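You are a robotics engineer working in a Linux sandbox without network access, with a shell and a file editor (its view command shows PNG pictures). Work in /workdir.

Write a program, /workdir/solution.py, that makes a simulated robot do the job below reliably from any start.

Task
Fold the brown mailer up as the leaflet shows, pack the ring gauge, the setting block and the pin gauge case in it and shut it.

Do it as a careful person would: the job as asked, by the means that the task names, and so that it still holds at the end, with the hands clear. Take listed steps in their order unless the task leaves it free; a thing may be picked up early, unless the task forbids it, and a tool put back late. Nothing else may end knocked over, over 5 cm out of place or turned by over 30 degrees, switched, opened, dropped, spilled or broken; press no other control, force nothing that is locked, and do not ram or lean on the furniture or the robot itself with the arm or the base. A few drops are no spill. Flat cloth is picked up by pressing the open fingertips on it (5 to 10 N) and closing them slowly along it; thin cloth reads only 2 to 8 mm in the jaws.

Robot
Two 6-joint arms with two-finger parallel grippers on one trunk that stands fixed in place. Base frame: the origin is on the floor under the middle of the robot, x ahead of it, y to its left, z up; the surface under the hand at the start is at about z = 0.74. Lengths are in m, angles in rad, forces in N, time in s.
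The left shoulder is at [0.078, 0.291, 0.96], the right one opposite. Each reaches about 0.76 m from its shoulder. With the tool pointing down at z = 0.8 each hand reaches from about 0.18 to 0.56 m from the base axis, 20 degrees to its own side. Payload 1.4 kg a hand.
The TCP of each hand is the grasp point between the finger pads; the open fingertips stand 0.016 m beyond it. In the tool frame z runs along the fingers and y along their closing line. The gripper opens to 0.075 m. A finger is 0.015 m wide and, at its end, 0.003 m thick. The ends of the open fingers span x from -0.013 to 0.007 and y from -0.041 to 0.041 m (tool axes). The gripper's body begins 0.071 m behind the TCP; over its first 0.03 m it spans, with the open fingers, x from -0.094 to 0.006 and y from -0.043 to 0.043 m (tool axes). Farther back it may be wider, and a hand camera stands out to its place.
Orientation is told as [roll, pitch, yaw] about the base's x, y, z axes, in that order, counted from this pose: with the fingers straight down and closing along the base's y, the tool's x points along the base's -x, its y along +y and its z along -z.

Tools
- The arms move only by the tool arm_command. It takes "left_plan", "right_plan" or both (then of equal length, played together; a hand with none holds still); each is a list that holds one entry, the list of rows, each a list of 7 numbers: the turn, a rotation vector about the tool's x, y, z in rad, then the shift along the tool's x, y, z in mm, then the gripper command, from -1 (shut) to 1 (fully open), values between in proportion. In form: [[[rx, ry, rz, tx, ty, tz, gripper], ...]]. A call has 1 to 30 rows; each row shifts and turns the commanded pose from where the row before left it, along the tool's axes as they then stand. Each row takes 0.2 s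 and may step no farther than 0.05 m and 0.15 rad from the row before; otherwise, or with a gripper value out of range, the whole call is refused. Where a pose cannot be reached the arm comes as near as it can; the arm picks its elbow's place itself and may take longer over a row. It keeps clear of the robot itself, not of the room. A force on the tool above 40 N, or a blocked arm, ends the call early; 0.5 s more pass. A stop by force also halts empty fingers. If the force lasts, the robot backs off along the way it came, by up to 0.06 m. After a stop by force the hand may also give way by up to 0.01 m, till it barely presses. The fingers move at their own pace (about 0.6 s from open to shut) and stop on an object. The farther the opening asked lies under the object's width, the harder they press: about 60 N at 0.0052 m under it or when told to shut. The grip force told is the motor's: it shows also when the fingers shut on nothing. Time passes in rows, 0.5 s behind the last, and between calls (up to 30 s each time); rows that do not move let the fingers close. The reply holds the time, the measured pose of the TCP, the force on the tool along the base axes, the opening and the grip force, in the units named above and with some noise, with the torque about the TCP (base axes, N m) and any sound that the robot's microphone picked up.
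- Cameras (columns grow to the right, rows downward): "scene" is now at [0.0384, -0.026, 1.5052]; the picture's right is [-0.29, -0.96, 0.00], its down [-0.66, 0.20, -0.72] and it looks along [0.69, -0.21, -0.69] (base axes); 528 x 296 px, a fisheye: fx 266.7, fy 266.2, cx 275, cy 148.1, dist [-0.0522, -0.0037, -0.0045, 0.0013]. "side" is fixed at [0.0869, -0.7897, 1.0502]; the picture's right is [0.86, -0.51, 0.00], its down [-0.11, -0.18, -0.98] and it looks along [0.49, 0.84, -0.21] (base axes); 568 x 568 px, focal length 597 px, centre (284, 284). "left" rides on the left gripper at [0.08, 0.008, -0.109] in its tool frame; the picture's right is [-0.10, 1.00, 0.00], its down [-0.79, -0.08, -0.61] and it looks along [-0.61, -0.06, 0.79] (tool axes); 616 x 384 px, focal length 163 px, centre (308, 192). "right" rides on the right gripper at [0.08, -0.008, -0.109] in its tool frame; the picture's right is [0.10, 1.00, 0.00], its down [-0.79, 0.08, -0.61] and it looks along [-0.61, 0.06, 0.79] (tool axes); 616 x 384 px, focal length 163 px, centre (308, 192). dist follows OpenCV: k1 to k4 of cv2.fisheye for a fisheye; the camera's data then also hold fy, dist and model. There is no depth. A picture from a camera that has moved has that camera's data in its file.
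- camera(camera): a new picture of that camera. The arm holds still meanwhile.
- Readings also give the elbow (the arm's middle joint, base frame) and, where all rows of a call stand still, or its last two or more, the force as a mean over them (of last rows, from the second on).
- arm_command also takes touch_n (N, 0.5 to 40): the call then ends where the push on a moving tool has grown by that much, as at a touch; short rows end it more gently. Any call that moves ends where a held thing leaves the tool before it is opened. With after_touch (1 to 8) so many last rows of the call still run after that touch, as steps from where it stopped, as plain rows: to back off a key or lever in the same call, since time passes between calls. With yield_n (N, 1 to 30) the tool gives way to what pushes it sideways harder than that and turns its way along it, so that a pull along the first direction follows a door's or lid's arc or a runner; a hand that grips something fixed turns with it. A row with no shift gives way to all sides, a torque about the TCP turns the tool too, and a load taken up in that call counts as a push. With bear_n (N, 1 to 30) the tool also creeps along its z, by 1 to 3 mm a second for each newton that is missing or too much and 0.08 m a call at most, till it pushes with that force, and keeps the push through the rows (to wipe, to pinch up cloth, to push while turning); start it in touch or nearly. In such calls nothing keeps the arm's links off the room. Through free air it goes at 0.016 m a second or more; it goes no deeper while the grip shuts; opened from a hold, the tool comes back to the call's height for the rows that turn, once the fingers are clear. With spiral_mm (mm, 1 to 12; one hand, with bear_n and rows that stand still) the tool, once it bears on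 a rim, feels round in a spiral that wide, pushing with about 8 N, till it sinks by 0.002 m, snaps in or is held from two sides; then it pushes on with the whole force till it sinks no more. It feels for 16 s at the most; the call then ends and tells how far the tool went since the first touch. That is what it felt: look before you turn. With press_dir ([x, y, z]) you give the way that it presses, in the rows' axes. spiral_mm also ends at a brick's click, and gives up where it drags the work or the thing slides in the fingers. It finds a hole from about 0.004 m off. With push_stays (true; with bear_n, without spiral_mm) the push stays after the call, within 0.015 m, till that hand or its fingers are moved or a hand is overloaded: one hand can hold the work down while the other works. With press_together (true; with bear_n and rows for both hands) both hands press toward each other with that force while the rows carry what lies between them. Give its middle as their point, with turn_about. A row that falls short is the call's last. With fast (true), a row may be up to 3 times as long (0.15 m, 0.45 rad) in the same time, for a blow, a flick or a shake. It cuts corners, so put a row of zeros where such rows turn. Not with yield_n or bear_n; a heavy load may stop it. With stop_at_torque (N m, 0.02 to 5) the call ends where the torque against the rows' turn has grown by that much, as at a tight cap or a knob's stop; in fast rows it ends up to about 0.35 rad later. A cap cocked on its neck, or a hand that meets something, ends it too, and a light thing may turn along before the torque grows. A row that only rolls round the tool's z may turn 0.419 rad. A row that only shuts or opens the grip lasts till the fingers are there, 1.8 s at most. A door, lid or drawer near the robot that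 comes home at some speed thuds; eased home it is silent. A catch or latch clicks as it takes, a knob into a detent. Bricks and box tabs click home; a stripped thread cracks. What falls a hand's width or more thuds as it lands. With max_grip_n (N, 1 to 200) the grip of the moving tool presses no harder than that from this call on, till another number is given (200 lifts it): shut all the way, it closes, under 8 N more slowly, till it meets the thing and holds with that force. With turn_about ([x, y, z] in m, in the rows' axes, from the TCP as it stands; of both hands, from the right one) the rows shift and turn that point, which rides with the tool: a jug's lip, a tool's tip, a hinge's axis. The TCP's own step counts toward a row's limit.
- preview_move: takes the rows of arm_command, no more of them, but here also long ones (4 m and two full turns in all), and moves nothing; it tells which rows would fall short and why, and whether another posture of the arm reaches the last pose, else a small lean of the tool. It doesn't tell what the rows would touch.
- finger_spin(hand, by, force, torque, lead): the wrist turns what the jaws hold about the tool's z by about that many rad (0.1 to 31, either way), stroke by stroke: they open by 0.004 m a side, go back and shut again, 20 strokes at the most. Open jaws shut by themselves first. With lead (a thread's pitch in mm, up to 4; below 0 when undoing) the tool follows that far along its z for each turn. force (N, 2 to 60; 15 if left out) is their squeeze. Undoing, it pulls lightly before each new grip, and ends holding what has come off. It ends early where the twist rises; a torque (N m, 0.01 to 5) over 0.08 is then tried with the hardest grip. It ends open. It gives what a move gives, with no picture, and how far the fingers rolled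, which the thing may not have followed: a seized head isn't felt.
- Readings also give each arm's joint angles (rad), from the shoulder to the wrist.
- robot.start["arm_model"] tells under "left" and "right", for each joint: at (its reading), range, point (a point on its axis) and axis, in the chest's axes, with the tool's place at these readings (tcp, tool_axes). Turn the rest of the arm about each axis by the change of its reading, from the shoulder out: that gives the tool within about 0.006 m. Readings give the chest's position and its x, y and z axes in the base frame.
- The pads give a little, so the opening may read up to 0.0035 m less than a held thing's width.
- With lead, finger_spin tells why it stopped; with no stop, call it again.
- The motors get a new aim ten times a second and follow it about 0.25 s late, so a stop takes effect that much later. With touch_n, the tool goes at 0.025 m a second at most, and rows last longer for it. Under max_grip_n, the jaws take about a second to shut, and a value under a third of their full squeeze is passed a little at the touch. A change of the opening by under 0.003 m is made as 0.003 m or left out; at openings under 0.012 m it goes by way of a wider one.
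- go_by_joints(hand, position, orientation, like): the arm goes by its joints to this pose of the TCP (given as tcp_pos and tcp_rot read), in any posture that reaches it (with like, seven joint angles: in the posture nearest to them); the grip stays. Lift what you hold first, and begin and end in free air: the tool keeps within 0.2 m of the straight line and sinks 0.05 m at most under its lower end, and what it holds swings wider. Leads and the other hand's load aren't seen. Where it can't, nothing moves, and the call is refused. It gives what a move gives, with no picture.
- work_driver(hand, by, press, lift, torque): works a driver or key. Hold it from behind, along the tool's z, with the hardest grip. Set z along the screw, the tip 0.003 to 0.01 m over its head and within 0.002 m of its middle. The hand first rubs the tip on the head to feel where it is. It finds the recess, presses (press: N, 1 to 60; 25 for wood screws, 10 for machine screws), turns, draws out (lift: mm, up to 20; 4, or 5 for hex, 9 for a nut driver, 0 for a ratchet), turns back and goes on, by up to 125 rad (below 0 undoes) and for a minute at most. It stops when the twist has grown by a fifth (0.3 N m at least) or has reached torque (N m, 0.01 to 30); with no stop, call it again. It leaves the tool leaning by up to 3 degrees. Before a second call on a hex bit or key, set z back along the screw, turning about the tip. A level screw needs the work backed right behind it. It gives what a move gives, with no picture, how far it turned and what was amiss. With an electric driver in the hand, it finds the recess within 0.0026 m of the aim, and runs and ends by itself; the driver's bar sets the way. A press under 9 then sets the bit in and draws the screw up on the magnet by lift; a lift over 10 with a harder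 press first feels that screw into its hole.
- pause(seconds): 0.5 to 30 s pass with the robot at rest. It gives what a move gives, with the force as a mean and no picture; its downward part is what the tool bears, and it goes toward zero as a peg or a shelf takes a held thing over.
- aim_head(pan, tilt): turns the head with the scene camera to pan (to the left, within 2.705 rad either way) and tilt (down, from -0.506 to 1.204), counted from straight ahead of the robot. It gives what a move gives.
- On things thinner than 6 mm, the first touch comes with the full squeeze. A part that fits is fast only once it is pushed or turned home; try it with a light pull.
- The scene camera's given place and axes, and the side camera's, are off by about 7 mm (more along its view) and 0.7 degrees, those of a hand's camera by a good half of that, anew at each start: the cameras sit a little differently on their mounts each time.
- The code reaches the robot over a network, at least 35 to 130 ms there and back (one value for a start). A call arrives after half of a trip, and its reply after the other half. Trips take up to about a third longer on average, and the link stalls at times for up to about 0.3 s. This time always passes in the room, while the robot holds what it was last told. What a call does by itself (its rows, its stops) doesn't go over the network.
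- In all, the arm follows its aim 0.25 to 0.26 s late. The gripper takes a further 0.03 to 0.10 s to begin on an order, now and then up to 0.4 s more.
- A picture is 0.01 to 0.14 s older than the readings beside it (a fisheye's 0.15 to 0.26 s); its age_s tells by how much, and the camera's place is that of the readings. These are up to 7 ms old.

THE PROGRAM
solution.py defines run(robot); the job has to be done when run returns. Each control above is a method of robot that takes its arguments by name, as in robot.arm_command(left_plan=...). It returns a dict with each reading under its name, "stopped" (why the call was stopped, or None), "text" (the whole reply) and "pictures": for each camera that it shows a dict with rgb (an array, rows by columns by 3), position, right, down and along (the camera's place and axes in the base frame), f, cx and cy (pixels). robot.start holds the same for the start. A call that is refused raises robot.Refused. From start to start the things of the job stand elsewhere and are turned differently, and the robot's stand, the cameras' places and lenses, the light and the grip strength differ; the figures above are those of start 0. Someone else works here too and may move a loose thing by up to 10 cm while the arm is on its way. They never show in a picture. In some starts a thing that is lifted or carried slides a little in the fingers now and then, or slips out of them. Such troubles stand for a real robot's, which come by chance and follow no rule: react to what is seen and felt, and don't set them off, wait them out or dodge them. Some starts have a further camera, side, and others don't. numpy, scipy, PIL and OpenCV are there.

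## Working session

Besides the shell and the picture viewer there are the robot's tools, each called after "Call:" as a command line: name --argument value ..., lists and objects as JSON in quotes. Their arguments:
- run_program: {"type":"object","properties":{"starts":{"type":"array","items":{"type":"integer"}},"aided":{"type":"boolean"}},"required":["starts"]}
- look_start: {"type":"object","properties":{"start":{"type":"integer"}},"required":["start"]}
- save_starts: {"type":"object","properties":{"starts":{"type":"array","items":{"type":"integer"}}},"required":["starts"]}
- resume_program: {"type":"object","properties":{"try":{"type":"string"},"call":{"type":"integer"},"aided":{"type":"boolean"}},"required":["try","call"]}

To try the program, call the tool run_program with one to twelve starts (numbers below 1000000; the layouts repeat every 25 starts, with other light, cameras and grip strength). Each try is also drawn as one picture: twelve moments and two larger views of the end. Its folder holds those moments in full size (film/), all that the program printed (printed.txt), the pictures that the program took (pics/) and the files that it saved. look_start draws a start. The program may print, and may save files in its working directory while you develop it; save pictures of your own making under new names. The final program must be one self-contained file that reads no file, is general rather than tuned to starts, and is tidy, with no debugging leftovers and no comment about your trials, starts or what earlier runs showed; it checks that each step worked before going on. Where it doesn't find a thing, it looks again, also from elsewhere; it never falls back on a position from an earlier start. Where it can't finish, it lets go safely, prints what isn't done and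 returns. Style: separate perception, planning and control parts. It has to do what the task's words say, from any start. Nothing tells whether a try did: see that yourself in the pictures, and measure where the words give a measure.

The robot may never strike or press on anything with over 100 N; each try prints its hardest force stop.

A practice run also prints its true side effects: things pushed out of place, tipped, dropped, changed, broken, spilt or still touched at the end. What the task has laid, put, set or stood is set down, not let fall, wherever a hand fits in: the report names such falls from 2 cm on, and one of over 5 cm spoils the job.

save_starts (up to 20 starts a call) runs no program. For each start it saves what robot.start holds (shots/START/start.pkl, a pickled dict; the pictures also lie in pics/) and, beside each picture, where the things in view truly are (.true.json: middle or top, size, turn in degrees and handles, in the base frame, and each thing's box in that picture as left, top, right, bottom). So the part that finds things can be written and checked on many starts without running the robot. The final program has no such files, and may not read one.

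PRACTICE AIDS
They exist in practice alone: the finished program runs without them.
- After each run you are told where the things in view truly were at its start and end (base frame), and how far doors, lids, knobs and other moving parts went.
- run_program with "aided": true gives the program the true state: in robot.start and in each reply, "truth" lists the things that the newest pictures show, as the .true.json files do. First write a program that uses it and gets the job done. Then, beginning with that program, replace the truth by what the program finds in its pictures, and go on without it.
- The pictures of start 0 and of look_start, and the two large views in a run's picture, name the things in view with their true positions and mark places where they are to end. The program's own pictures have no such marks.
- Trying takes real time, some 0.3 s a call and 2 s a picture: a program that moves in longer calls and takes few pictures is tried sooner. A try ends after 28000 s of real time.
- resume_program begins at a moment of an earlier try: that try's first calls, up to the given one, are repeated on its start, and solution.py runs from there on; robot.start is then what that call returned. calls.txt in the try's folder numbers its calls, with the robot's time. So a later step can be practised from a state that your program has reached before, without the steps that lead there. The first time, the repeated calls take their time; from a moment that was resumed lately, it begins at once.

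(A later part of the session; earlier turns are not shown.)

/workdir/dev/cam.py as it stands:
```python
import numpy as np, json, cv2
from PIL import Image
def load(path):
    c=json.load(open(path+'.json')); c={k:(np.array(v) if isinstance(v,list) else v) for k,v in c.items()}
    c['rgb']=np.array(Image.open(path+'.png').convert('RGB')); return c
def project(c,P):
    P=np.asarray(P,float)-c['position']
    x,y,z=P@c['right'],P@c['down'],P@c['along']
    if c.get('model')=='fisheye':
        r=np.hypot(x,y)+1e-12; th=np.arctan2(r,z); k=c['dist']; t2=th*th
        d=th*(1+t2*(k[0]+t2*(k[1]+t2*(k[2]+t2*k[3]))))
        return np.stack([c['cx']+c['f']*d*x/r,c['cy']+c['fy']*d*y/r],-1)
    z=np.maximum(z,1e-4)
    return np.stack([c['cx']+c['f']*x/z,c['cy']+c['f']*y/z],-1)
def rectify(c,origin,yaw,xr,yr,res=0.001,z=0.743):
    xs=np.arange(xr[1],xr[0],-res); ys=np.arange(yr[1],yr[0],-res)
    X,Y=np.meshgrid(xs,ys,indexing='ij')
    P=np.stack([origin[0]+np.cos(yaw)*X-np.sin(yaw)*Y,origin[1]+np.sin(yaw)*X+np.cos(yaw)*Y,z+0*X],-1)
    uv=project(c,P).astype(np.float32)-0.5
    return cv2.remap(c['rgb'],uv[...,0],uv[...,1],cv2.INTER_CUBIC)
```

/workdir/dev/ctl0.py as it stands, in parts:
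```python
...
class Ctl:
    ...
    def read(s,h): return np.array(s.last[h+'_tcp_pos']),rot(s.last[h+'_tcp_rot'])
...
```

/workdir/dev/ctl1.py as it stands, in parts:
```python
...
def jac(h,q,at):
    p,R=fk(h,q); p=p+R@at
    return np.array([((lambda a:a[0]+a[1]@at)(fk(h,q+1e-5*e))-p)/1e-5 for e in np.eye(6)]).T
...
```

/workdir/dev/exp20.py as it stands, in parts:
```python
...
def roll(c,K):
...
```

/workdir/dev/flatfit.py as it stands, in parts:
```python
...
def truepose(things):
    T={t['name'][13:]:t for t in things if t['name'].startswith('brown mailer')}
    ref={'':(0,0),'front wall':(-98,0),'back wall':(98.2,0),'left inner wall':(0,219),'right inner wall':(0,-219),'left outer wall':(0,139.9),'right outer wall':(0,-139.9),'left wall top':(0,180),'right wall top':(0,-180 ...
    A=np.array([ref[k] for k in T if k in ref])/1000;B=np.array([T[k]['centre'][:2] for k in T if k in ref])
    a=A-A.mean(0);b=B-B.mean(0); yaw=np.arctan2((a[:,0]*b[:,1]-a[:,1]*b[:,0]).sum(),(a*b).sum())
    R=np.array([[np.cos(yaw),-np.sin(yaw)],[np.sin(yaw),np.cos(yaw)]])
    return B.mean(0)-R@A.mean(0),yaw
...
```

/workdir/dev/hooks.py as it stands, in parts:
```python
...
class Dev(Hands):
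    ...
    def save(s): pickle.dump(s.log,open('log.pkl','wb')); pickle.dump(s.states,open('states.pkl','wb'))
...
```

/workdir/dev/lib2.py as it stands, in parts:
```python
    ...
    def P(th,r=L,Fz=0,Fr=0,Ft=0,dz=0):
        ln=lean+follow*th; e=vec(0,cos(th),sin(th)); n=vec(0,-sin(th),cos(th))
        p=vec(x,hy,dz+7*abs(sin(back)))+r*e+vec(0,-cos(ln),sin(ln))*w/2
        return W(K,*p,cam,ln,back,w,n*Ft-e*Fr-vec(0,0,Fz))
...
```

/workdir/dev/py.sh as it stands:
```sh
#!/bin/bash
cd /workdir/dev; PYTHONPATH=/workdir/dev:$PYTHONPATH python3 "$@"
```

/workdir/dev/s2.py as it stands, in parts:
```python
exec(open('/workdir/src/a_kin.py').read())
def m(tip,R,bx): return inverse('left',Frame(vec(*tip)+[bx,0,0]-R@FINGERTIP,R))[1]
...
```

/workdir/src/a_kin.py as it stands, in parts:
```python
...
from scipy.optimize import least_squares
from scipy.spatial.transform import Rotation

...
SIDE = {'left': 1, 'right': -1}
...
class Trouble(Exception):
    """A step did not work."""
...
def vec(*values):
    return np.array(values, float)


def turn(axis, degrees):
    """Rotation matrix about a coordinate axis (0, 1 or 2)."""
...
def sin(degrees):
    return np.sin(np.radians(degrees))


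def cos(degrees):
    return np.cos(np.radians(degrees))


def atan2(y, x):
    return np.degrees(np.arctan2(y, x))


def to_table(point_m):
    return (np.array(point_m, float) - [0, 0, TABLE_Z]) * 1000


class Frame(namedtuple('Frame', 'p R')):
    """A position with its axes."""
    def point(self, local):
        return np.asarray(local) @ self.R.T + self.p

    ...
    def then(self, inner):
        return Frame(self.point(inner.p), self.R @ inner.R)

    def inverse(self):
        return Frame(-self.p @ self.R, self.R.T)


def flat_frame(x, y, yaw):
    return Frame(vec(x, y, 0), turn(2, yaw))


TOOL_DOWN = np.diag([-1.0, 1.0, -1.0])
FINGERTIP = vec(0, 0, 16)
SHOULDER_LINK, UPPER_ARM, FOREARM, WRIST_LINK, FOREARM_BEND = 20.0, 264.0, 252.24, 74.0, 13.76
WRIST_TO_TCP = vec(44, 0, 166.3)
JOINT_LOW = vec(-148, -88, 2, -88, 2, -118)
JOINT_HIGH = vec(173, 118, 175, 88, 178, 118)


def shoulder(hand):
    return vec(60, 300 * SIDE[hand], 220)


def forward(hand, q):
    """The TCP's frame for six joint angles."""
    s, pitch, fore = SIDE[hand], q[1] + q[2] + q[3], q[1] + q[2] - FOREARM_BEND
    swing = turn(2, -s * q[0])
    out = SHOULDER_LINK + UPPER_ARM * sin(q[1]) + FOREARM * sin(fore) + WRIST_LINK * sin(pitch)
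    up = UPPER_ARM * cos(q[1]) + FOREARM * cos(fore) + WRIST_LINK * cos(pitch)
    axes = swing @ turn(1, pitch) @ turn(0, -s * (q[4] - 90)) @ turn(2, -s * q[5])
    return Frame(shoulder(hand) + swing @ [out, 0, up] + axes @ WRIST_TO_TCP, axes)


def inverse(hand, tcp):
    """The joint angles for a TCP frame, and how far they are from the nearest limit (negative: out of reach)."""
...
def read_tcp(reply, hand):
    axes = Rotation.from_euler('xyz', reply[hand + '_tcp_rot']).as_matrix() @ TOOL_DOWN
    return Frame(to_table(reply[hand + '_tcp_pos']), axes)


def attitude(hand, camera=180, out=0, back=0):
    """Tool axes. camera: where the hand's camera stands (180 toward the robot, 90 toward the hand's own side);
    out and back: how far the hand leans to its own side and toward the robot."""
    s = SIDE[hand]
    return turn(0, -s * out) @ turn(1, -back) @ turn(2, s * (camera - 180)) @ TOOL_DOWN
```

```bash
cd /workdir; python3 - <<'E'
s=open('src/a_kin.py').read()
s=s.replace("from scipy.spatial.transform import Rotation","from scipy.spatial import ConvexHull\nfrom scipy.spatial.transform import Rotation")
s=s.replace('''def flat_frame(x, y, yaw):
    return Frame(vec(x, y, 0), turn(2, yaw))
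''','''def flat_frame(x, y, yaw):
    return Frame(vec(x, y, 0), turn(2, yaw))


def flat_pose(frame):
    return vec(*frame.p[:2], atan2(frame.R[1, 0], frame.R[0, 0]))


def nudge(change):
    """The frame that is shifted by the first three numbers and turned by the rotation vector of the last three."""
    return Frame(change[:3], Rotation.from_rotvec(change[3:], degrees=True).as_matrix())
''')
s=s.replace('''def forward(hand, q):
    """The TCP's frame for six joint angles."""
    s, pitch, fore = SIDE[hand], q[1] + q[2] + q[3], q[1] + q[2] - FOREARM_BEND
    swing = turn(2, -s * q[0])
    out = SHOULDER_LINK + UPPER_ARM * sin(q[1]) + FOREARM * sin(fore) + WRIST_LINK * sin(pitch)
    up = UPPER_ARM * cos(q[1]) + FOREARM * cos(fore) + WRIST_LINK * cos(pitch)
    axes = swing @ turn(1, pitch) @ turn(0, -s * (q[4] - 90)) @ turn(2, -s * q[5])
    return Frame(shoulder(hand) + swing @ [out, 0, up] + axes @ WRIST_TO_TCP, axes)
''','''def skeleton(hand, q):
    """The ends of the arm's four links, from the shoulder to the wrist."""
    slopes = vec(90, q[1], q[1] + q[2] - FOREARM_BEND, q[1] + q[2] + q[3])
    links = np.c_[sin(slopes), np.zeros(4), cos(slopes)] * LINKS[:, None]
    return shoulder(hand) + np.cumsum(links, 0) @ turn(2, SIDE[hand] * q[0])


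def forward(hand, q):
    """The TCP's frame for six joint angles."""
    s = SIDE[hand]
    axes = turn(2, -s * q[0]) @ turn(1, q[1] + q[2] + q[3]) @ turn(0, -s * (q[4] - 90)) @ turn(2, -s * q[5])
    return Frame(skeleton(hand, q)[-1] + axes @ WRIST_TO_TCP, axes)
''')
s=s.replace("SHOULDER_LINK, UPPER_ARM, FOREARM, WRIST_LINK, FOREARM_BEND = 20.0, 264.0, 252.24, 74.0, 13.76","LINKS = SHOULDER_LINK, UPPER_ARM, FOREARM, WRIST_LINK = vec(20, 264, 252.24, 74)\nFOREARM_BEND = 13.76")
s=s.replace('''def attitude(hand''','''def read_joints(reply, hand):
    return inverse(hand, read_tcp(reply, hand))[0]


def attitude(hand''')
open('src/a_kin.py','w').write(s)
E
cat > src/b_model.py <<'E'


# ----------------------------------------------------------------------------------------------------------------
# Shapes of the mailer, the gauges and the robot, as convex solids
# ----------------------------------------------------------------------------------------------------------------

CARD = 2.8
HINGE_Z = CARD / 2
GAUGE_HEIGHT = 16


class Solid(namedtuple('Solid', 'corners planes')):
    """A convex body: its corners, and the planes n.x + d = 0 that bound it."""

    @staticmethod
    def around(corners):
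        corners = np.array(corners, float)
        return Solid(corners, np.unique(ConvexHull(corners).equations.round(5), axis=0))

    @staticmethod
    def prism(outline, low, high):
        return Solid.around([(x, y, z) for x, y in outline for z in (low, high)])

    def distance(self, points):
        """How far points lie outside (near corners a little too low)."""
        return (points @ self.planes[:, :3].T + self.planes[:, 3]).max(-1)


def rectangle(x0, x1, y0, y1):
    return [(x0, y0), (x1, y0), (x1, y1), (x0, y1)]


def circle(x, radius, corners=12):
    return [(x + radius * cos(a), radius * sin(a)) for a in np.arange(0, 360, 360 / corners)]


Panel = namedtuple('Panel', 'parent hinge axis outline solid')


def cut_blank():
    """The panels of the flat blank. Each turns about a hinge on its parent, positive toward the box's inside."""
    tuck = [(253.5, 88), (303, 88), (316, 83), (321, 70)]
    panels = {'base': (None, (0, 0), (1, 0), rectangle(-61.5, 61.5, -103.3, 103.3)),
              'front': ('base', (-61.5, 0), (0, 1), rectangle(-134.5, -61.5, -100, 100)),
              'back': ('base', (61.5, 0), (0, -1), rectangle(61.5, 134.6, -100, 100)),
              'lid': ('back', (134.6, 0), (0, -1), rectangle(134.6, 253.5, -92, 92)),
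              'tuck': ('lid', (253.5, 0), (0, -1), tuck + [(x, -y) for x, y in tuck[::-1]])}
    ear = [(63.5, 100), (134.5, 100), (131.5, 136), (117, 159.5), (67, 159.5), (63.5, 156)]
    wing = [(136.5, 92), (246, 92), (223, 157.5), (189, 157.5), (165, 142), (148, 124), (140, 111), (136.5, 100)]
    for hand, s in SIDE.items():
        for name, parent, outline in (
                ('front ear', 'front', [(-x, y) for x, y in ear]), ('back ear', 'back', ear), ('wing', 'lid', wing),
                ('outer', 'base', rectangle(-63, 63, 103.3, 176.3)),
                ('ridge', f'{hand} outer', rectangle(-60, 60, 176.3, 183.1)),
                ('inner', f'{hand} ridge', [(-59.5, 183.1), (59.5, 183.1), (55.5, 254), (-55.5, 254)])):
            panels[f'{hand} {name}'] = (parent, (0, s * outline[0][1]), (s, 0), [(x, s * y) for x, y in outline])
    return {name: Panel(parent, vec(*hinge, HINGE_Z), vec(*axis, 0), np.array(outline), Solid.prism(outline, 0, CARD))
            for name, (parent, hinge, axis, outline) in panels.items()}


PANELS = cut_blank()
FLAT = {name: 0.0 for name in PANELS if name != 'base'}


def panel_frames(box, angles):
    frames = {'base': box}
    for name in FLAT:
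        panel = PANELS[name]
        fold = cv2.Rodrigues(np.radians(angles[name]) * panel.axis)[0]
        frames[name] = frames[panel.parent].then(Frame(panel.hinge - fold @ panel.hinge, fold))
    return frames


def blank_distance(points):
    """How far points on the table, in the box frame, lie outside the flat blank."""
    return np.min([panel.solid.distance(points * [1, 1, 0] + [0, 0, HINGE_Z]) for panel in PANELS.values()], 0)


def blank_outline(spacing=5):
    """Points along the cut edge of the flat blank, with their outward directions."""
    points, normals = [], []
    for panel in PANELS.values():
        for a, b in zip(panel.outline, np.roll(panel.outline, -1, 0)):
            count = int(np.linalg.norm(b - a) / spacing)
            normal = vec(b[1] - a[1], a[0] - b[0], 0) / np.linalg.norm(b - a)
            points += [vec(*(a + (b - a) * (k + 0.5) / count), CARD) for k in range(count)]
            normals += [normal * np.sign(normal[:2] @ (a - panel.outline.mean(0)))] * count
    points, normals = np.array(points), np.array(normals)
    free = blank_distance(points + 6 * normals) > 3
    return points[free], normals[free]


OUTLINE, OUTWARD = blank_outline()

Gauge = namedtuple('Gauge', 'length width solid')
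GAUGES = {'setting block': Gauge(60, 28, Solid.prism(rectangle(-30, 30, -14, 14), 0, GAUGE_HEIGHT)),
          'ring gauge': Gauge(52, 52, Solid.prism(circle(0, 26.3, 16), 0, GAUGE_HEIGHT)),
          'pin gauge case': Gauge(85, 40, Solid.prism(rectangle(-42.5, 42.5, -20, 20), 0, GAUGE_HEIGHT))}

FINGER = Solid.around([(x, y, z) for x, thick, z in ((8, 4, 17), (-8, 4, 17), (8, 24, -64), (-92, 24, -64),
                                                     (-92, 24, -52), (-36, 9, -16)) for y in (-1, thick)])
HAND_BODY = [Solid.prism(rectangle(-96, 8, -46, 46), -92, -66), Solid.prism(circle(-44, 34), -200, -88)]
HAND_CAMERA = Solid.prism(rectangle(-15, 100, -24, 24), -140, -98)
LINK_SOLIDS = [Solid.prism(circle(0, 50, 8), -45, length + 45) for length in LINKS[1:]]
BEAM = Solid.prism(rectangle(-100, 165, -420, 420), 100, 160)


def robot_solids(hand, q, width, with_camera):
    """One arm as a list of frames and solids."""
    tcp, ends = forward(hand, q), skeleton(hand, q)
    parts = [(tcp.then(Frame(vec(0, s * width / 2, 0), np.diag([1, s, 1]))), FINGER) for s in (1, -1)]
    parts += [(tcp, solid) for solid in HAND_BODY + [HAND_CAMERA] * with_camera]
    for a, b, solid in zip(ends, ends[1:], LINK_SOLIDS):
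        along = b - a
        parts.append((Frame(a, turn(2, atan2(along[1], along[0])) @ turn(1, atan2(np.hypot(*along[:2]), along[2]))), solid))
    return parts
E
cat > src/c_see.py <<'E'


# ----------------------------------------------------------------------------------------------------------------
# Perception: pictures
# ----------------------------------------------------------------------------------------------------------------

TABLE_TINT = vec(-0.255, -0.215)        # log(red / green) and log(green / blue), counted from those of the card
GREY_TINT = vec(-0.18, -0.245)


class Picture:
    """One picture, with its camera's lens and pose in the table frame and the robot's readings."""

    def __init__(self, camera, data, reply):
        self.camera, self.reply = camera, reply
        self.told = self.frame = Frame(to_table(data['position']), np.c_[data['right'], data['down'], data['along']])
        self.focal, self.centre = vec(data['f'], data.get('fy', data['f'])), vec(data['cx'], data['cy']) - 0.5
        self.fisheye = np.array(data['dist']) if data.get('model') == 'fisheye' else None
        logs = np.log(cv2.GaussianBlur(np.asarray(data['rgb'], np.float32), (0, 0), 0.6) + 4)
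        self.light = logs.mean(2)
        self.tint = logs[..., :2] - logs[..., 1:]
        self.robot = [(flat_frame(0, 0, 0), BEAM)]

    def card_tint(self):
        red, blue = np.moveaxis(self.tint, -1, 0)
        brown = (red > 0.07) & (red < 0.28) & (blue > 0.18) & (blue < 0.42) & (self.light > 4.2)
        if brown.sum() < 500:
            raise Trouble(f'the {self.camera} camera shows no brown card')
        return np.median(self.tint[brown], 0)

    def brownness(self):
        """1 on card and 0 on the table or anything grey."""
        return 1 - self.tint.sum(2) / TABLE_TINT.sum()

    def bend(self, angle):
        return angle * np.polyval([*self.fisheye[::-1], 1], angle ** 2)

    def project(self, points, frame=None):
        local = (frame or self.frame).local(points)
        if self.fisheye is None:
            return self.centre + self.focal * local[..., :2] / np.maximum(local[..., 2:], 1)
        off = np.linalg.norm(local[..., :2], axis=-1, keepdims=True) + 1e-9
        return self.centre + self.focal * local[..., :2] / off * self.bend(np.arctan2(off, local[..., 2:]))

    def rays(self, pixels):
        flat = (pixels - self.centre) / self.focal
        if self.fisheye is not None:
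            off, angles = np.linalg.norm(flat, axis=-1, keepdims=True) + 1e-9, np.linspace(0, 1.4, 281)
            flat = flat / off * np.tan(np.interp(off, self.bend(angles), angles))
        rays = np.concatenate([flat, np.ones_like(flat[..., :1])], -1) @ self.frame.R.T
        return rays / np.linalg.norm(rays, axis=-1, keepdims=True)

    def nearness(self, frame, solid, rays):
        """One over the distance at which rays (3 by n) meet a solid; 0 where they miss it."""
        room = -(solid.planes[:, :3] @ frame.local(self.frame.p) + solid.planes[:, 3]) + 1e-6
        limits = (solid.planes[:, :3] @ frame.R.T / room[:, None]).astype(np.float32)
        enter = (limits[room < 0] @ rays).min(0, initial=1)
        return enter * (enter > (limits[room > 0] @ rays).max(0, initial=0))

    def robot_nearness(self, rays):
        return np.max([self.nearness(frame, solid, rays) for frame, solid in self.robot], 0)

    def shows(self, points):
        """Which points lie in the picture and not behind the robot."""
        offsets = points.reshape(-1, 3) - self.frame.p
        pixels = self.project(points.reshape(-1, 3))
        inside = ((pixels > 2) & (pixels < np.array(self.light.shape[::-1]) - 3)).all(1)
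        clear = self.robot_nearness(offsets.T.astype(np.float32)) < 1
        return (inside & clear & (offsets @ self.frame.R[:, 2] > 20)).reshape(points.shape[:-1])

    def sample(self, image, pixels):
        return map_coordinates(image, [pixels[..., 1], pixels[..., 0]], order=1, mode='nearest')

    def from_above(self, points):
        """Tint, brightness and visibility at a grid of points."""
        pixels = self.project(points)
        tint = np.stack([self.sample(self.tint[..., k], pixels) for k in (0, 1)], -1)
        return tint, self.sample(self.light, pixels), self.shows(points)


def table_grid(x0, x1, y0, y1, spacing, z=0):
    return np.stack(np.broadcast_arrays(np.arange(x0, x1, spacing)[:, None], np.arange(y0, y1, spacing), float(z)), -1)


def best_match(evidence, grid, template, yaws):
    """Slides a template, a function of points in its own frame, over a map; gives the best score and pose."""
    spacing = grid[1, 0, 0] - grid[0, 0, 0]
    found = []
    for yaw in yaws:
        scores = cv2.filter2D(evidence.astype(np.float32), -1, template(yaw, spacing), borderType=cv2.BORDER_CONSTANT)
        found.append((scores.max(), *grid[np.unravel_index(scores.argmax(), scores.shape)][:2], yaw))
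    return max(found)[0], vec(*max(found)[1:])


def footprint(distance, reach, rim=0):
    """A template that averages over a shape, less the average over a rim around it."""
    def template(yaw, spacing):
        half = spacing * int(reach / spacing)
        outside = distance(table_grid(-half, half + 1, -half, half + 1, spacing, HINGE_Z) @ turn(2, yaw))
        inner, border = outside <= 0, (outside > spacing) & (outside < spacing + rim)
        return (inner / inner.sum() - border / max(border.sum(), 1)).astype(np.float32)
    return template


# ----------------------------------------------------------------------------------------------------------------
# Perception: the flat blank, and the calibration of cameras and arms against it
# ----------------------------------------------------------------------------------------------------------------

def find_blank(picture):
    """The rough pose of the flat blank, or None."""
    grid = table_grid(0, 950, -700, 700, 6)
    tint, _, shown = picture.from_above(grid)
    evidence = shown * np.clip(1 - np.linalg.norm(tint, axis=-1) / 0.16, -1, 1)
    score, pose = best_match(evidence, grid, footprint(blank_distance, 345), np.arange(-90, 91, 3))
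    return flat_frame(*pose) if score > 0.3 else None


def outline_offsets(picture, points, outward, reach):
    """Seeks the card's edge across the expected outline. Gives the pixels found, the search directions, and which
    of them are real edges."""
    pixels = picture.project(points)
    along = picture.project(points + np.cross(outward, [0, 0, 1])) - pixels
    across = along[:, ::-1] * [1, -1] / (np.linalg.norm(along, axis=1, keepdims=True) + 1e-9)
    across *= np.sign(((picture.project(points + outward) - pixels) * across).sum(1, keepdims=True))
    steps = np.arange(-reach - 2, reach + 2.1, 0.5)
    brown = picture.sample(picture.brownness().clip(0, 1.1), pixels[:, None] + across[:, None] * steps[:, None])
    drop = brown[:, :-6] - brown[:, 6:]
    peak, rows = drop.argmax(1).clip(1, drop.shape[1] - 2), np.arange(len(drop))
    a, b, c = (drop[rows, peak + k] for k in (-1, 0, 1))
    offset = steps[peak + 3] + 0.5 * np.clip(0.5 * (a - c) / (a - 2 * b + c - 1e-9), -1, 1)
    return pixels + across * offset[:, None], across, (b > 0.4) & (b >= np.maximum(a, c))


def camera_from_blank(picture, blank, pivot, doubt):
    """Fits the camera's pose to the outline of the flat blank. The camera is moved with the frame pivot, by about
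    doubt (six numbers). Gives that frame's pose on the blank and its covariance, or None."""
    points, outward, mount = blank.point(OUTLINE), OUTWARD @ blank.R.T, pivot.inverse().then(picture.frame)
    shown = picture.shows(points) & picture.shows(points + 8 * outward)
    points, outward, change = points[shown], outward[shown], np.zeros(6)
    for reach in (24, 18, 12, 8, 5, 3, 3) if picture.camera in SIDE else (8, 5, 3, 2, 2):
        pixels, across, real = outline_offsets(picture, points, outward, reach)
        if real.sum() < 40:
            return None

        def misses(change):
            seen = picture.project(points[real], pivot.then(nudge(change)).then(mount))
            return np.r_[((seen - pixels[real]) * across[real]).sum(1), change / doubt]
        fit = least_squares(misses, change, loss='cauchy', f_scale=max(0.5, reach / 5), x_scale=doubt)
        change = fit.x
        picture.frame = pivot.then(nudge(change)).then(mount)
    if (np.abs(fit.fun[:-6]) < 1).sum() < 0.45 * len(points):
        return None
    return blank.inverse().then(pivot).then(nudge(change)), 4 * np.linalg.inv(fit.jac.T @ fit.jac)


class Calibration:
    """What the readings miss: offsets of the joints, and how each camera sits on its mount."""

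    JOINT_DOUBT, MOUNT_DOUBT, HEAD_DOUBT = 2.0, vec(3, 3, 4, 0.4, 0.4, 0.4), vec(7, 7, 10, 0.7, 0.7, 0.7)
    PLAY = np.diag(vec(1.5, 1.5, 1.5, 0.4, 0.4, 0.4) ** 2)

    def __init__(self):
        self.offsets = {hand: np.zeros(6) for hand in SIDE}
        self.mounts = {camera: np.zeros(6) for camera in (*SIDE, 'scene')}
        self.tints = {}
        self.sights = []

    def carrier(self, picture):
        """The frame that the camera rides on: the hand's TCP, or the head camera's told pose."""
        camera = picture.camera
        if camera not in SIDE:
            return picture.told
        return forward(camera, read_joints(picture.reply, camera) + self.offsets[camera])

    def correct(self, picture):
        """Gives the picture its true camera pose and the robot's outline."""
        camera, reply = picture.camera, picture.reply
        mount = (read_tcp(reply, camera) if camera in SIDE else picture.told).inverse().then(picture.told)
        picture.frame = self.carrier(picture).then(nudge(self.mounts[camera])).then(mount)
        for hand in SIDE:
            q = read_joints(reply, hand) + self.offsets[hand]
            picture.robot += robot_solids(hand, q, 1000 * reply[hand + '_width'], hand != camera)
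        if camera not in self.tints:
            self.tints[camera] = picture.card_tint()
        picture.tint -= self.tints[camera]
        return picture

    def learn(self, picture, blank):
        """Takes in one picture of the flat blank, and gives the blank's pose as all pictures so far tell it."""
        pivot = self.carrier(picture).then(nudge(self.mounts[picture.camera]))
        in_hand = picture.camera in SIDE
        sight = camera_from_blank(picture, blank, pivot, vec(15, 15, 15, 4, 4, 4) if in_hand else self.HEAD_DOUBT * 2)
        if sight is None:
            return blank
        weights = np.linalg.inv(np.linalg.cholesky(sight[1] + self.PLAY * (1 if in_hand else 1e-4)))
        self.sights.append((picture, sight[0], weights))
        doubts = np.r_[[self.JOINT_DOUBT] * 12, self.MOUNT_DOUBT, self.MOUNT_DOUBT, self.HEAD_DOUBT]

        def misses(values):
            self.offsets = dict(zip(self.offsets, values[:12].reshape(2, 6)))
            self.mounts = dict(zip(self.mounts, values[12:30].reshape(3, 6)))
            found = [values[:30] / doubts]
            for picture, seen, weights in self.sights:
                told = self.carrier(picture).then(nudge(self.mounts[picture.camera]))
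                error = flat_frame(*values[30:]).then(seen).inverse().then(told)
                found.append(weights @ np.r_[error.p, np.degrees(cv2.Rodrigues(error.R)[0].ravel())])
            return np.concatenate(found)
        guess = np.concatenate([*self.offsets.values(), *self.mounts.values(), flat_pose(blank)])
        values = least_squares(misses, guess, loss='soft_l1', f_scale=1.5, ftol=1e-4).x
        misses(values)
        return flat_frame(*values[30:])
E
cat > dev/load.py <<'E'
import glob,pickle,time,numpy as np
from PIL import Image
for _f in sorted(glob.glob('/workdir/src/[a-c]*_*.py')): exec(compile(open(_f).read(),_f,'exec'))
from flatfit import truepose
def things(tr): return tr['things'] if isinstance(tr,dict) else tr
def alltruth(L):
    T={}
    for l in L[::-1]:
        for t in things(l['truth']): T[t['name']]=t
    return T
E
cat > dev/t_cal.py <<'E'
from load import *
import sys
np.set_printoptions(precision=1,suppress=True,linewidth=200)
OUT={}
for k in [0,1,2,5,7,11,13,14,18,19]:
    L=pickle.load(open(f'/workdir/runs/075_start{k}/log.pkl','rb')); T=alltruth(L); o,yaw=truepose(list(T.values())); true=vec(*o*1000,np.degrees(yaw))
    t0=time.time(); cal=Calibration(); P=lambda l:cal.correct(Picture(l['cam'],l['pic'],l['reply']))
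    p=P(L[0]); b=find_blank(p); rough=flat_pose(b)-true; t1=time.time()
    ok=''
    for l in L:
        n=len(cal.sights); b=cal.learn(P(l),b); ok+='x.'[len(cal.sights)>n]
    E={h:[] for h in (*SIDE,'scene')}
    for pic,seen,w in cal.sights:
        told=cal.carrier(pic).then(nudge(cal.mounts[pic.camera])); s=b.then(seen); E[pic.camera].append(np.r_[told.point(FINGERTIP)-s.point(FINGERTIP),np.degrees(cv2.Rodrigues(s.R.T@told.R)[0].ravel())])
    print(k,'rough',rough,'fine',flat_pose(b)-true,ok,'%.1f %.1fs'%(t1-t0,time.time()-t1),'head',cal.mounts['scene'])
    for h in SIDE: print('    ',h[0],'off',cal.offsets[h],'mount',cal.mounts[h],'rms',np.sqrt((np.array(E[h])**2).mean(0)))
    OUT[k]=dict(true=true,blank=flat_pose(b),offsets=cal.offsets,mounts=cal.mounts,tints=cal.tints,sights=[(p.camera,read_joints(p.reply,p.camera) if p.camera in SIDE else None,tuple(s),w) for p,s,w in cal.sights])
pickle.dump(OUT,open('cal075.pkl','wb'))
E
dev/py.sh t_cal.py
```

```text
0 rough [-3.7 -3.6 -1.2] fine [-8.7 -8.5 -1.7] ................... 1.2 5.3s head [ 0.1 -2.1  4.3 -0.3  0.5  1.3]
     l off [ 1.5 -1.3  2.  -2.4 -0.7 -2.1] mount [-2.1  1.8  1.4  0.  -0.1  0. ] rms [1.1 1.3 1.  0.3 0.2 0.2]
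     r off [-1.2 -0.6  1.5  2.1  0.2 -0.3] mount [ 1.8  3.6  2.6 -0.1  0.5 -0. ] rms [1.1 1.3 0.6 0.4 0.2 0.3]
1 rough [ 6.3 -4.4  0.3] fine [ 8.2 -9.7 -1.5] ................... 1.3 5.0s head [ 1.6 -2.  -6.   0.2  0.6  0.9]
     l off [ 2.  -1.2  0.6 -4.4  0.2  0.2] mount [ 1.3 -4.1 -3.  -0.   0.2  0. ] rms [1.4 0.8 1.  0.3 0.1 0.2]
     r off [-2.3 -0.8  1.  -0.6 -2.1 -7.9] mount [-2.2 -0.3  4.6 -0.1  0.2 -0.1] rms [1.3 1.1 1.  0.4 0.2 0.2]
2 rough [-5.5  1.1  1. ] fine [-4.2  6.6  1.2] ................... 1.3 5.4s head [ -0.3  -1.2 -14.5   0.   -0.2  -1. ]
     l off [-0.4 -0.7  1.   1.1  2.1 -0.5] mount [-1.4  5.   1.4 -0.  -0.1 -0. ] rms [0.8 1.6 1.1 0.3 0.2 0.2]
     r off [ 2.  -0.7  0.7 -1.7  1.9  0.3] mount [ 2.  -1.5  2.9  0.2  0.4  0. ] rms [1.  0.9 0.8 0.2 0.2 0.1]
5 rough [ 8.3 -1.1  1.5] fine [ 8.  -4.9 -1. ] ................... 1.2 5.0s head [-0.3 -2.5 -6.2  0.1  0.5  0.7]
     l off [ 0.1 -1.   1.2 -4.3 -2.3 -1.6] mount [3.8 0.2 0.5 0.  0.4 0.1] rms [1.2 1.2 2.  0.3 0.3 0.2]
     r off [-0.9 -0.4  0.3 -1.8  1.1  3.6] mount [-1.5 -1.   1.1  0.3 -0.3  0.1] rms [0.9 1.6 0.8 0.4 0.3 0.3]
7 rough [ 9.2 14.6  1. ] fine [-6.4  3.3  0.7] ................... 1.2 5.0s head [ 3.4  3.1  0.5 -0.5  0.4 -0.3]
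     l off [ 0.  -1.4  2.   0.4  1.6 -0. ] mount [-2.3  0.8  1.1 -0.1  0.1 -0. ] rms [1.1 1.6 0.8 0.4 0.3 0.1]
     r off [ 1.5 -0.8  0.6  0.   2.6 -1. ] mount [ 0.4 -0.3  1.5 -0.1  0.2 -0. ] rms [1.2 1.  1.  0.3 0.3 0.1]
11 rough [ 0.6 -0.9 -0.4] fine [-4.7 -1.7 -0.7] ................... 1.2 5.1s head [2.6 0.3 7.1 0.1 0.2 0.3]
     l off [-0.2 -1.3  2.  -1.4 -1.6  1.7] mount [-4.8 -4.   4.1  0.   0.2 -0. ] rms [1.5 1.2 1.5 0.3 0.3 0.2]
     r off [-1.3 -1.1  1.7 -0.4 -1.2  1.5] mount [ 4.1 -3.  -2.4  0.2  0.1  0.1] rms [0.8 1.6 1.3 0.4 0.3 0.2]
13 rough [-4.8 16.2 -0.8] fine [ 1.6 -0.  -0.2] ................... 1.2 4.9s head [ 4.  -3.8 -0.4  0.4  0.9  0.2]
     l off [-0.2 -1.2  1.4 -1.7 -0.2  0.9] mount [-5.1  3.5  0.3  0.1  0.2 -0.1] rms [0.8 1.1 1.4 0.2 0.3 0.2]
     r off [-0.1 -0.4  0.4 -1.3  0.2  0.5] mount [-2.2  0.2 -0.5  0.1  0.   0. ] rms [1.7 1.2 0.8 0.4 0.2 0.3]
14 rough [10.9  1.1  0.4] fine [  5.7 -11.4  -1.1] ................... 1.2 5.0s head [ 2.7 -1.2  4.4 -0.4  0.5  1. ]
     l off [ 1.3 -1.5  1.4 -3.7  0.2  3.1] mount [ 1.8 -0.3  2.3  0.2  0.3 -0.1] rms [0.8 2.  1.7 0.3 0.1 0.2]
     r off [-0.5 -1.   1.  -1.   1.7 -2.7] mount [-2.4 -2.4  1.7  0.3  0.4 -0.1] rms [0.6 1.8 1.2 0.3 0.1 0.1]
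18 rough [-1.2 -0.  -0. ] fine [-12.9   5.4   1.5] ................... 1.2 5.0s head [-3.   3.3  6.5 -0.1 -0.5 -0.9]
     l off [-1.3 -0.7  2.   2.6  1.3  3.9] mount [-0.2 -2.5 -1.5  0.3  0.  -0.1] rms [1.5 1.4 1.  0.4 0.2 0.2]
     r off [ 0.7 -1.3  1.8 -0.5 -2.2 -0.1] mount [ 0.3 -5.  -7.9  0.3  0.6  0. ] rms [1.3 1.1 1.7 0.2 0.2 0.2]
19 rough [ 0.4 -5.5  0.6] fine [-11.7  -3.8  -0.2] ................... 1.2 4.8s head [ 0.4  2.3  8.9 -0.2  0.1  0.1]
     l off [ 0.2 -0.7  1.4  1.  -0.8  0. ] mount [ 2.   0.4 -0.5 -0.4  0.2 -0. ] rms [1.5 1.2 1.2 0.4 0.3 0.1]
     r off [ 0.8 -0.6  1.4  1.   3.7  0.6] mount [-0.7  2.   4.7  0.2  0.5 -0. ] rms [0.9 1.5 0.7 0.4 0.3 0.2]
```

```bash
cd /workdir/dev; cat > t_cal2.py <<'E'
from load import *
np.set_printoptions(precision=2,suppress=True,linewidth=200)
OUT=pickle.load(open('cal075.pkl','rb'))
def gravity(h,q):
    def U(q):
        e=skeleton(h,q)[:,2]; t=forward(h,q)
        return 9.81e-3*(1.4*(e[0]+e[1])/2+1.0*(e[1]+e[2])/2+0.47*e[2]+0.4*e[3]+0.75*t.point([-40,0,-100])[2])
    return np.array([(U(q+0.01*e)-U(q))/np.radians(0.01) for e in np.eye(6)])
ARMS=[]
for k,D in OUT.items():
    L=pickle.load(open(f'/workdir/runs/075_start{k}/log.pkl','rb')); S=pickle.load(open(f'/workdir/runs/075_start{k}/states.pkl','rb'))
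    B=flat_frame(*D['true'])
    for h in SIDE:
        rows=[]
        for l,(cam,q,seen,w) in zip(L,D['sights']):
            if cam!=h: continue
            st=[s for s in S if s['n']<l['n']]; qc=inverse(h,Frame(*st[-1]['arms'][h][1]))[0]
            rows.append((q,qc-q,gravity(h,q),B.then(Frame(*seen)),w))
        ARMS.append((k,h,rows))
def err(h,q,off,mount,seen):
    e=seen.inverse().then(forward(h,q+off).then(nudge(mount))); return np.r_[e.p,np.degrees(cv2.Rodrigues(e.R)[0].ravel())]
# linearise: per sight residual = e0 + Jq dq + mount
def lin(h,rows):
    out=[]
    for q,d,g,seen,w in rows:
        z=np.zeros(6); off=OFF; e0=err(h,q,off,MNT,seen); J=np.array([(err(h,q,off+0.01*e,MNT,seen)-e0)/0.01 for e in np.eye(6)]).T
        out.append((e0-J@off-MNT,J,d,g,w,q))
    return out
LIN=[]
for k,h,rows in ARMS:
    r=least_squares(lambda x:np.r_[np.concatenate([w@err(h,q,x[:6],x[6:],s) for q,d,g,s,w in rows]),x[:6]/2,x[6:]/Calibration.MOUNT_DOUBT],np.zeros(12)); OFF,MNT=r.x[:6],r.x[6:]
    LIN.append(lin(h,rows))
def solve(feats,label):
    nf=feats(*LIN[0][0][2:4],LIN[0][0][5]).shape[1]; n=len(LIN); A=[];b=[];U=[]
    for i,rows in enumerate(LIN):
        for e0,J,d,g,w,q in rows:
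            M=np.zeros((6,nf+12*n)); M[:,:nf]=J@feats(d,g,q); M[:,nf+12*i:nf+12*i+6]=J; M[:,nf+12*i+6:nf+12*i+12]=np.eye(6); A.append(w@M); b.append(-w@e0); U.append((M,e0))
    A=np.vstack(A+[np.diag(np.r_[[0.05]*nf,np.tile(1/np.r_[[2]*6,Calibration.MOUNT_DOUBT],n)])]); b=np.r_[np.concatenate(b),np.zeros(nf+12*n)]
    x=np.linalg.lstsq(A,b,rcond=None)[0]; R=np.array([M@x+e0 for M,e0 in U]); P=x[nf:].reshape(n,12)
    print(label,'cost %.0f'%((A@x-b)**2).sum(),'rms',np.sqrt((R**2).mean(0)),'\n   coef',x[:nf].reshape(-1,6) if nf>1 else '','\n   mean',P.mean(0),'\n   std',P.std(0)); return R
solve(lambda d,g,q:np.zeros((6,1)),'none')
solve(lambda d,g,q:np.diag(g),'grav')
solve(lambda d,g,q:np.c_[np.diag(g),np.diag(np.tanh(g/0.1))],'grav+play')
solve(lambda d,g,q:np.c_[np.diag(g),np.diag(d)],'grav+lag')
R=solve(lambda d,g,q:np.c_[np.diag(g),np.diag(np.tanh(g/0.1)),np.diag(np.tanh(d/0.2))],'grav+play+lag')
print(np.array([r[3] for r in LIN[0]])); print(R.reshape(10,2,9,6).mean(0))
E
./py.sh t_cal2.py
```

```text
none cost 887 rms [1.95 1.91 1.58 0.36 0.3  0.22] 
   coef  
   mean [ 0.02 -0.73  0.81 -0.6   0.31 -0.04 -0.41 -0.35  1.39  0.07  0.19 -0.02] 
   std [0.7  1.2  1.9  2.92 1.65 2.29 2.57 2.61 4.36 0.22 0.21 0.09]
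grav cost 799 rms [1.79 1.89 1.45 0.34 0.28 0.2 ] 
   coef [[-0.   -0.08 -0.17 -0.7   0.35 -0.63]] 
   mean [ 0.05 -1.38 -0.04 -0.77  0.46  0.01 -0.31 -0.3   1.73  0.06  0.16 -0.02] 
   std [0.69 1.22 1.91 2.93 1.65 2.3  2.57 2.58 4.38 0.23 0.22 0.09]
grav+play cost 773 rms [1.74 1.9  1.44 0.34 0.28 0.2 ] 
   coef [[-0.   -0.11 -0.13 -0.42  1.08 -0.53]
 [ 0.    1.71 -0.15 -0.24 -0.25 -0.28]] 
   mean [ 0.03 -0.    0.   -0.75  0.45 -0.01 -0.26 -0.27  2.08  0.06  0.16 -0.02] 
   std [0.69 1.23 1.91 2.93 1.64 2.31 2.57 2.6  4.38 0.23 0.22 0.09]
grav+lag cost 776 rms [1.76 1.9  1.43 0.33 0.27 0.18] 
   coef [[-0.   -0.1  -0.16 -0.58  0.4  -0.08]
 [-0.32 -0.07  0.06  0.03 -0.09 -0.02]] 
   mean [ 0.1  -1.43  0.01 -0.76  0.48  0.03 -0.3  -0.32  1.29  0.07  0.14 -0.02] 
   std [0.68 1.2  1.9  2.93 1.64 2.3  2.58 2.57 4.41 0.23 0.22 0.09]
grav+play+lag cost 755 rms [1.72 1.9  1.41 0.34 0.27 0.18] 
   coef [[-0.   -0.13 -0.09 -0.3   1.23 -0.27]
 [ 0.    1.73 -0.3  -0.21 -0.26 -0.19]
 [-0.1  -0.04  0.04 -0.   -0.07  0.01]] 
   mean [ 0.07 -0.    0.   -0.72  0.47  0.01 -0.29 -0.29  1.64  0.06  0.12 -0.02] 
   std [0.68 1.21 1.91 2.93 1.64 2.3  2.57 2.6  4.43 0.23 0.22 0.09]
[[  0.   -10.16  -5.04   0.03  -0.02   0.  ]
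 [  0.    -9.17  -5.2   -0.64   0.05   0.01]
 [  0.    -9.53  -4.45  -0.3   -0.38   0.02]
 [  0.    -7.46  -4.61  -0.59  -0.17   0.01]
 [  0.    -9.04  -5.07  -0.59   0.04  -0.  ]
 [  0.    -7.49  -4.84  -0.29   0.01  -0.  ]
 [  0.    -7.73  -4.73  -0.13  -0.3    0.  ]
 [  0.    -6.96  -4.63  -0.73  -0.21  -0.01]
 [  0.    -8.85  -4.83  -0.51  -0.37   0.  ]]
[[[-0.4   0.08  0.07 -0.32  0.11  0.21]
  [-0.32  1.3   1.2   0.19  0.03 -0.06]
  [ 0.39 -0.34 -0.24 -0.13  0.08 -0.05]
  [ 1.11  0.1   0.64  0.12 -0.08  0.03]
  [-0.94  0.46 -0.02  0.28 -0.06  0.02]
  [ 0.11  0.12 -0.28  0.05 -0.12  0.06]
  [ 0.49  0.02 -0.21  0.04 -0.04  0.07]
  [ 0.11 -0.16  0.17  0.07 -0.03 -0.07]
  [ 0.31 -0.23 -1.1  -0.12 -0.16 -0.12]]

 [[ 0.54  0.23  0.69  0.39 -0.17 -0.02]
  [ 0.25 -0.62  0.92 -0.02 -0.05  0.03]
  [ 0.27 -0.04 -0.77  0.09 -0.01  0.06]
  [ 0.45  0.02  0.98 -0.2  -0.03 -0.2 ]
  [ 0.03 -1.11  0.01 -0.43 -0.06 -0.13]
  [-1.14  0.86 -0.27  0.08 -0.01  0.06]
  [ 0.38  0.1  -0.93 -0.01  0.06  0.03]
  [-0.1  -0.55 -0.15 -0.12  0.09  0.02]
  [-0.25  0.87 -1.65  0.14 -0.11  0.09]]]
```

```bash
cd /workdir; python3 - <<'E'
s=open('src/c_see.py').read()
s=s.replace("JOINT_DOUBT, MOUNT_DOUBT, HEAD_DOUBT = 2.0, vec(3, 3, 4, 0.4, 0.4, 0.4), vec(7, 7, 10, 0.7, 0.7, 0.7)","JOINT_SAG, JOINT_DOUBT = vec(0, -0.7, 0.8, -0.6, 0.3, 0), vec(0.6, 1.2, 1.9, 2.9, 1.7, 2.3)\n    MOUNT_DOUBT, HEAD_DOUBT = vec(2.6, 2.6, 4, 0.35, 0.35, 0.35), vec(5, 5, 9, 0.45, 0.45, 0.45)")
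s=s.replace("self.offsets = {hand: np.zeros(6) for hand in SIDE}","self.offsets = {hand: self.JOINT_SAG for hand in SIDE}")
s=s.replace("doubts = np.r_[[self.JOINT_DOUBT] * 12, self.MOUNT_DOUBT","usual = np.r_[self.JOINT_SAG, self.JOINT_SAG, np.zeros(18)]\n        doubts = np.r_[self.JOINT_DOUBT, self.JOINT_DOUBT, self.MOUNT_DOUBT")
s=s.replace("[values[:30] / doubts]","[(values[:30] - usual) / doubts]")
open('src/c_see.py','w').write(s)
E
dev/py.sh t_cal.py | grep -v off | cut -c1-150
cat > /tmp/v.py <<'E'
from load import *
OUT=pickle.load(open('cal075.pkl','rb')); ims=[]
for k in [0,5,7,14,18,19]:
    L=pickle.load(open(f'/workdir/runs/075_start{k}/log.pkl','rb')); cal=Calibration(); D=OUT[k]; cal.offsets,cal.mounts=D['offsets'],D['mounts']
    l=L[0]; p=cal.correct(Picture(l['cam'],l['pic'],l['reply'])); g=table_grid(100,950,-850,750,4); tint,light,shown=p.from_above(g)
    tint=cv2.GaussianBlur(tint,(0,0),1.5)
    d=(tint-GREY_TINT)@(TABLE_TINT-GREY_TINT)/((TABLE_TINT-GREY_TINT)**2).sum()
    im=np.stack([np.clip(d*128+40,0,255)]*3,-1); im[...,0]*=shown; im[np.linalg.norm(tint,axis=-1)<0.12]=(200,150,80)
    ims.append(im[::-1,::-1].astype(np.uint8))
Image.fromarray(np.vstack([np.hstack(ims[i:i+3]) for i in (0,3)])).save('/tmp/a.png')
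E
dev/py.sh /tmp/v.py
```

```text
0 rough [-3.7 -3.6 -1.2] fine [-8.5 -4.8 -1.3] ................... 1.1 5.0s head [ 0.  -0.8  4.6 -0.2  0.2  0.9]
1 rough [ 6.3 -4.4  0.3] fine [ 7.9 -6.1 -1.1] ................... 1.2 4.8s head [ 1.2 -1.7 -5.9  0.2  0.3  0.5]
2 rough [-5.5  1.1  1. ] fine [-4.1  4.   0.9] ................... 1.1 4.7s head [ -0.   -0.8 -13.9   0.1  -0.1  -0.7]
5 rough [ 8.3 -1.1  1.5] fine [ 8.  -3.2 -0.8] ................... 1.1 4.7s head [ 0.1 -2.  -6.5  0.1  0.3  0.5]
7 rough [ 9.2 14.6  1. ] fine [-6.3  2.1  0.5] ................... 1.2 5.3s head [ 4.1  3.3  0.7 -0.5  0.5 -0.2]
11 rough [ 0.6 -0.9 -0.4] fine [-4.9 -0.6 -0.5] ................... 1.2 5.0s head [1.9 0.2 6.7 0.  0.2 0.1]
13 rough [-4.8 16.2 -0.8] fine [ 1.   0.3 -0.1] ................... 1.2 4.9s head [ 4.3 -3.6 -0.9  0.4  0.8  0.2]
14 rough [10.9  1.1  0.4] fine [ 5.4 -8.4 -0.8] ................... 1.2 4.9s head [ 2.3  0.3  4.9 -0.3  0.3  0.6]
18 rough [-1.2 -0.  -0. ] fine [-12.9   3.1   1.2] ................... 1.2 4.9s head [-2.2  2.8  6.1 -0.1 -0.3 -0.5]
19 rough [ 0.4 -5.5  0.6] fine [-11.8  -4.2  -0.3] ................... 1.2 5.1s head [ 0.6  2.2  8.7 -0.2  0.1  0.1]
```

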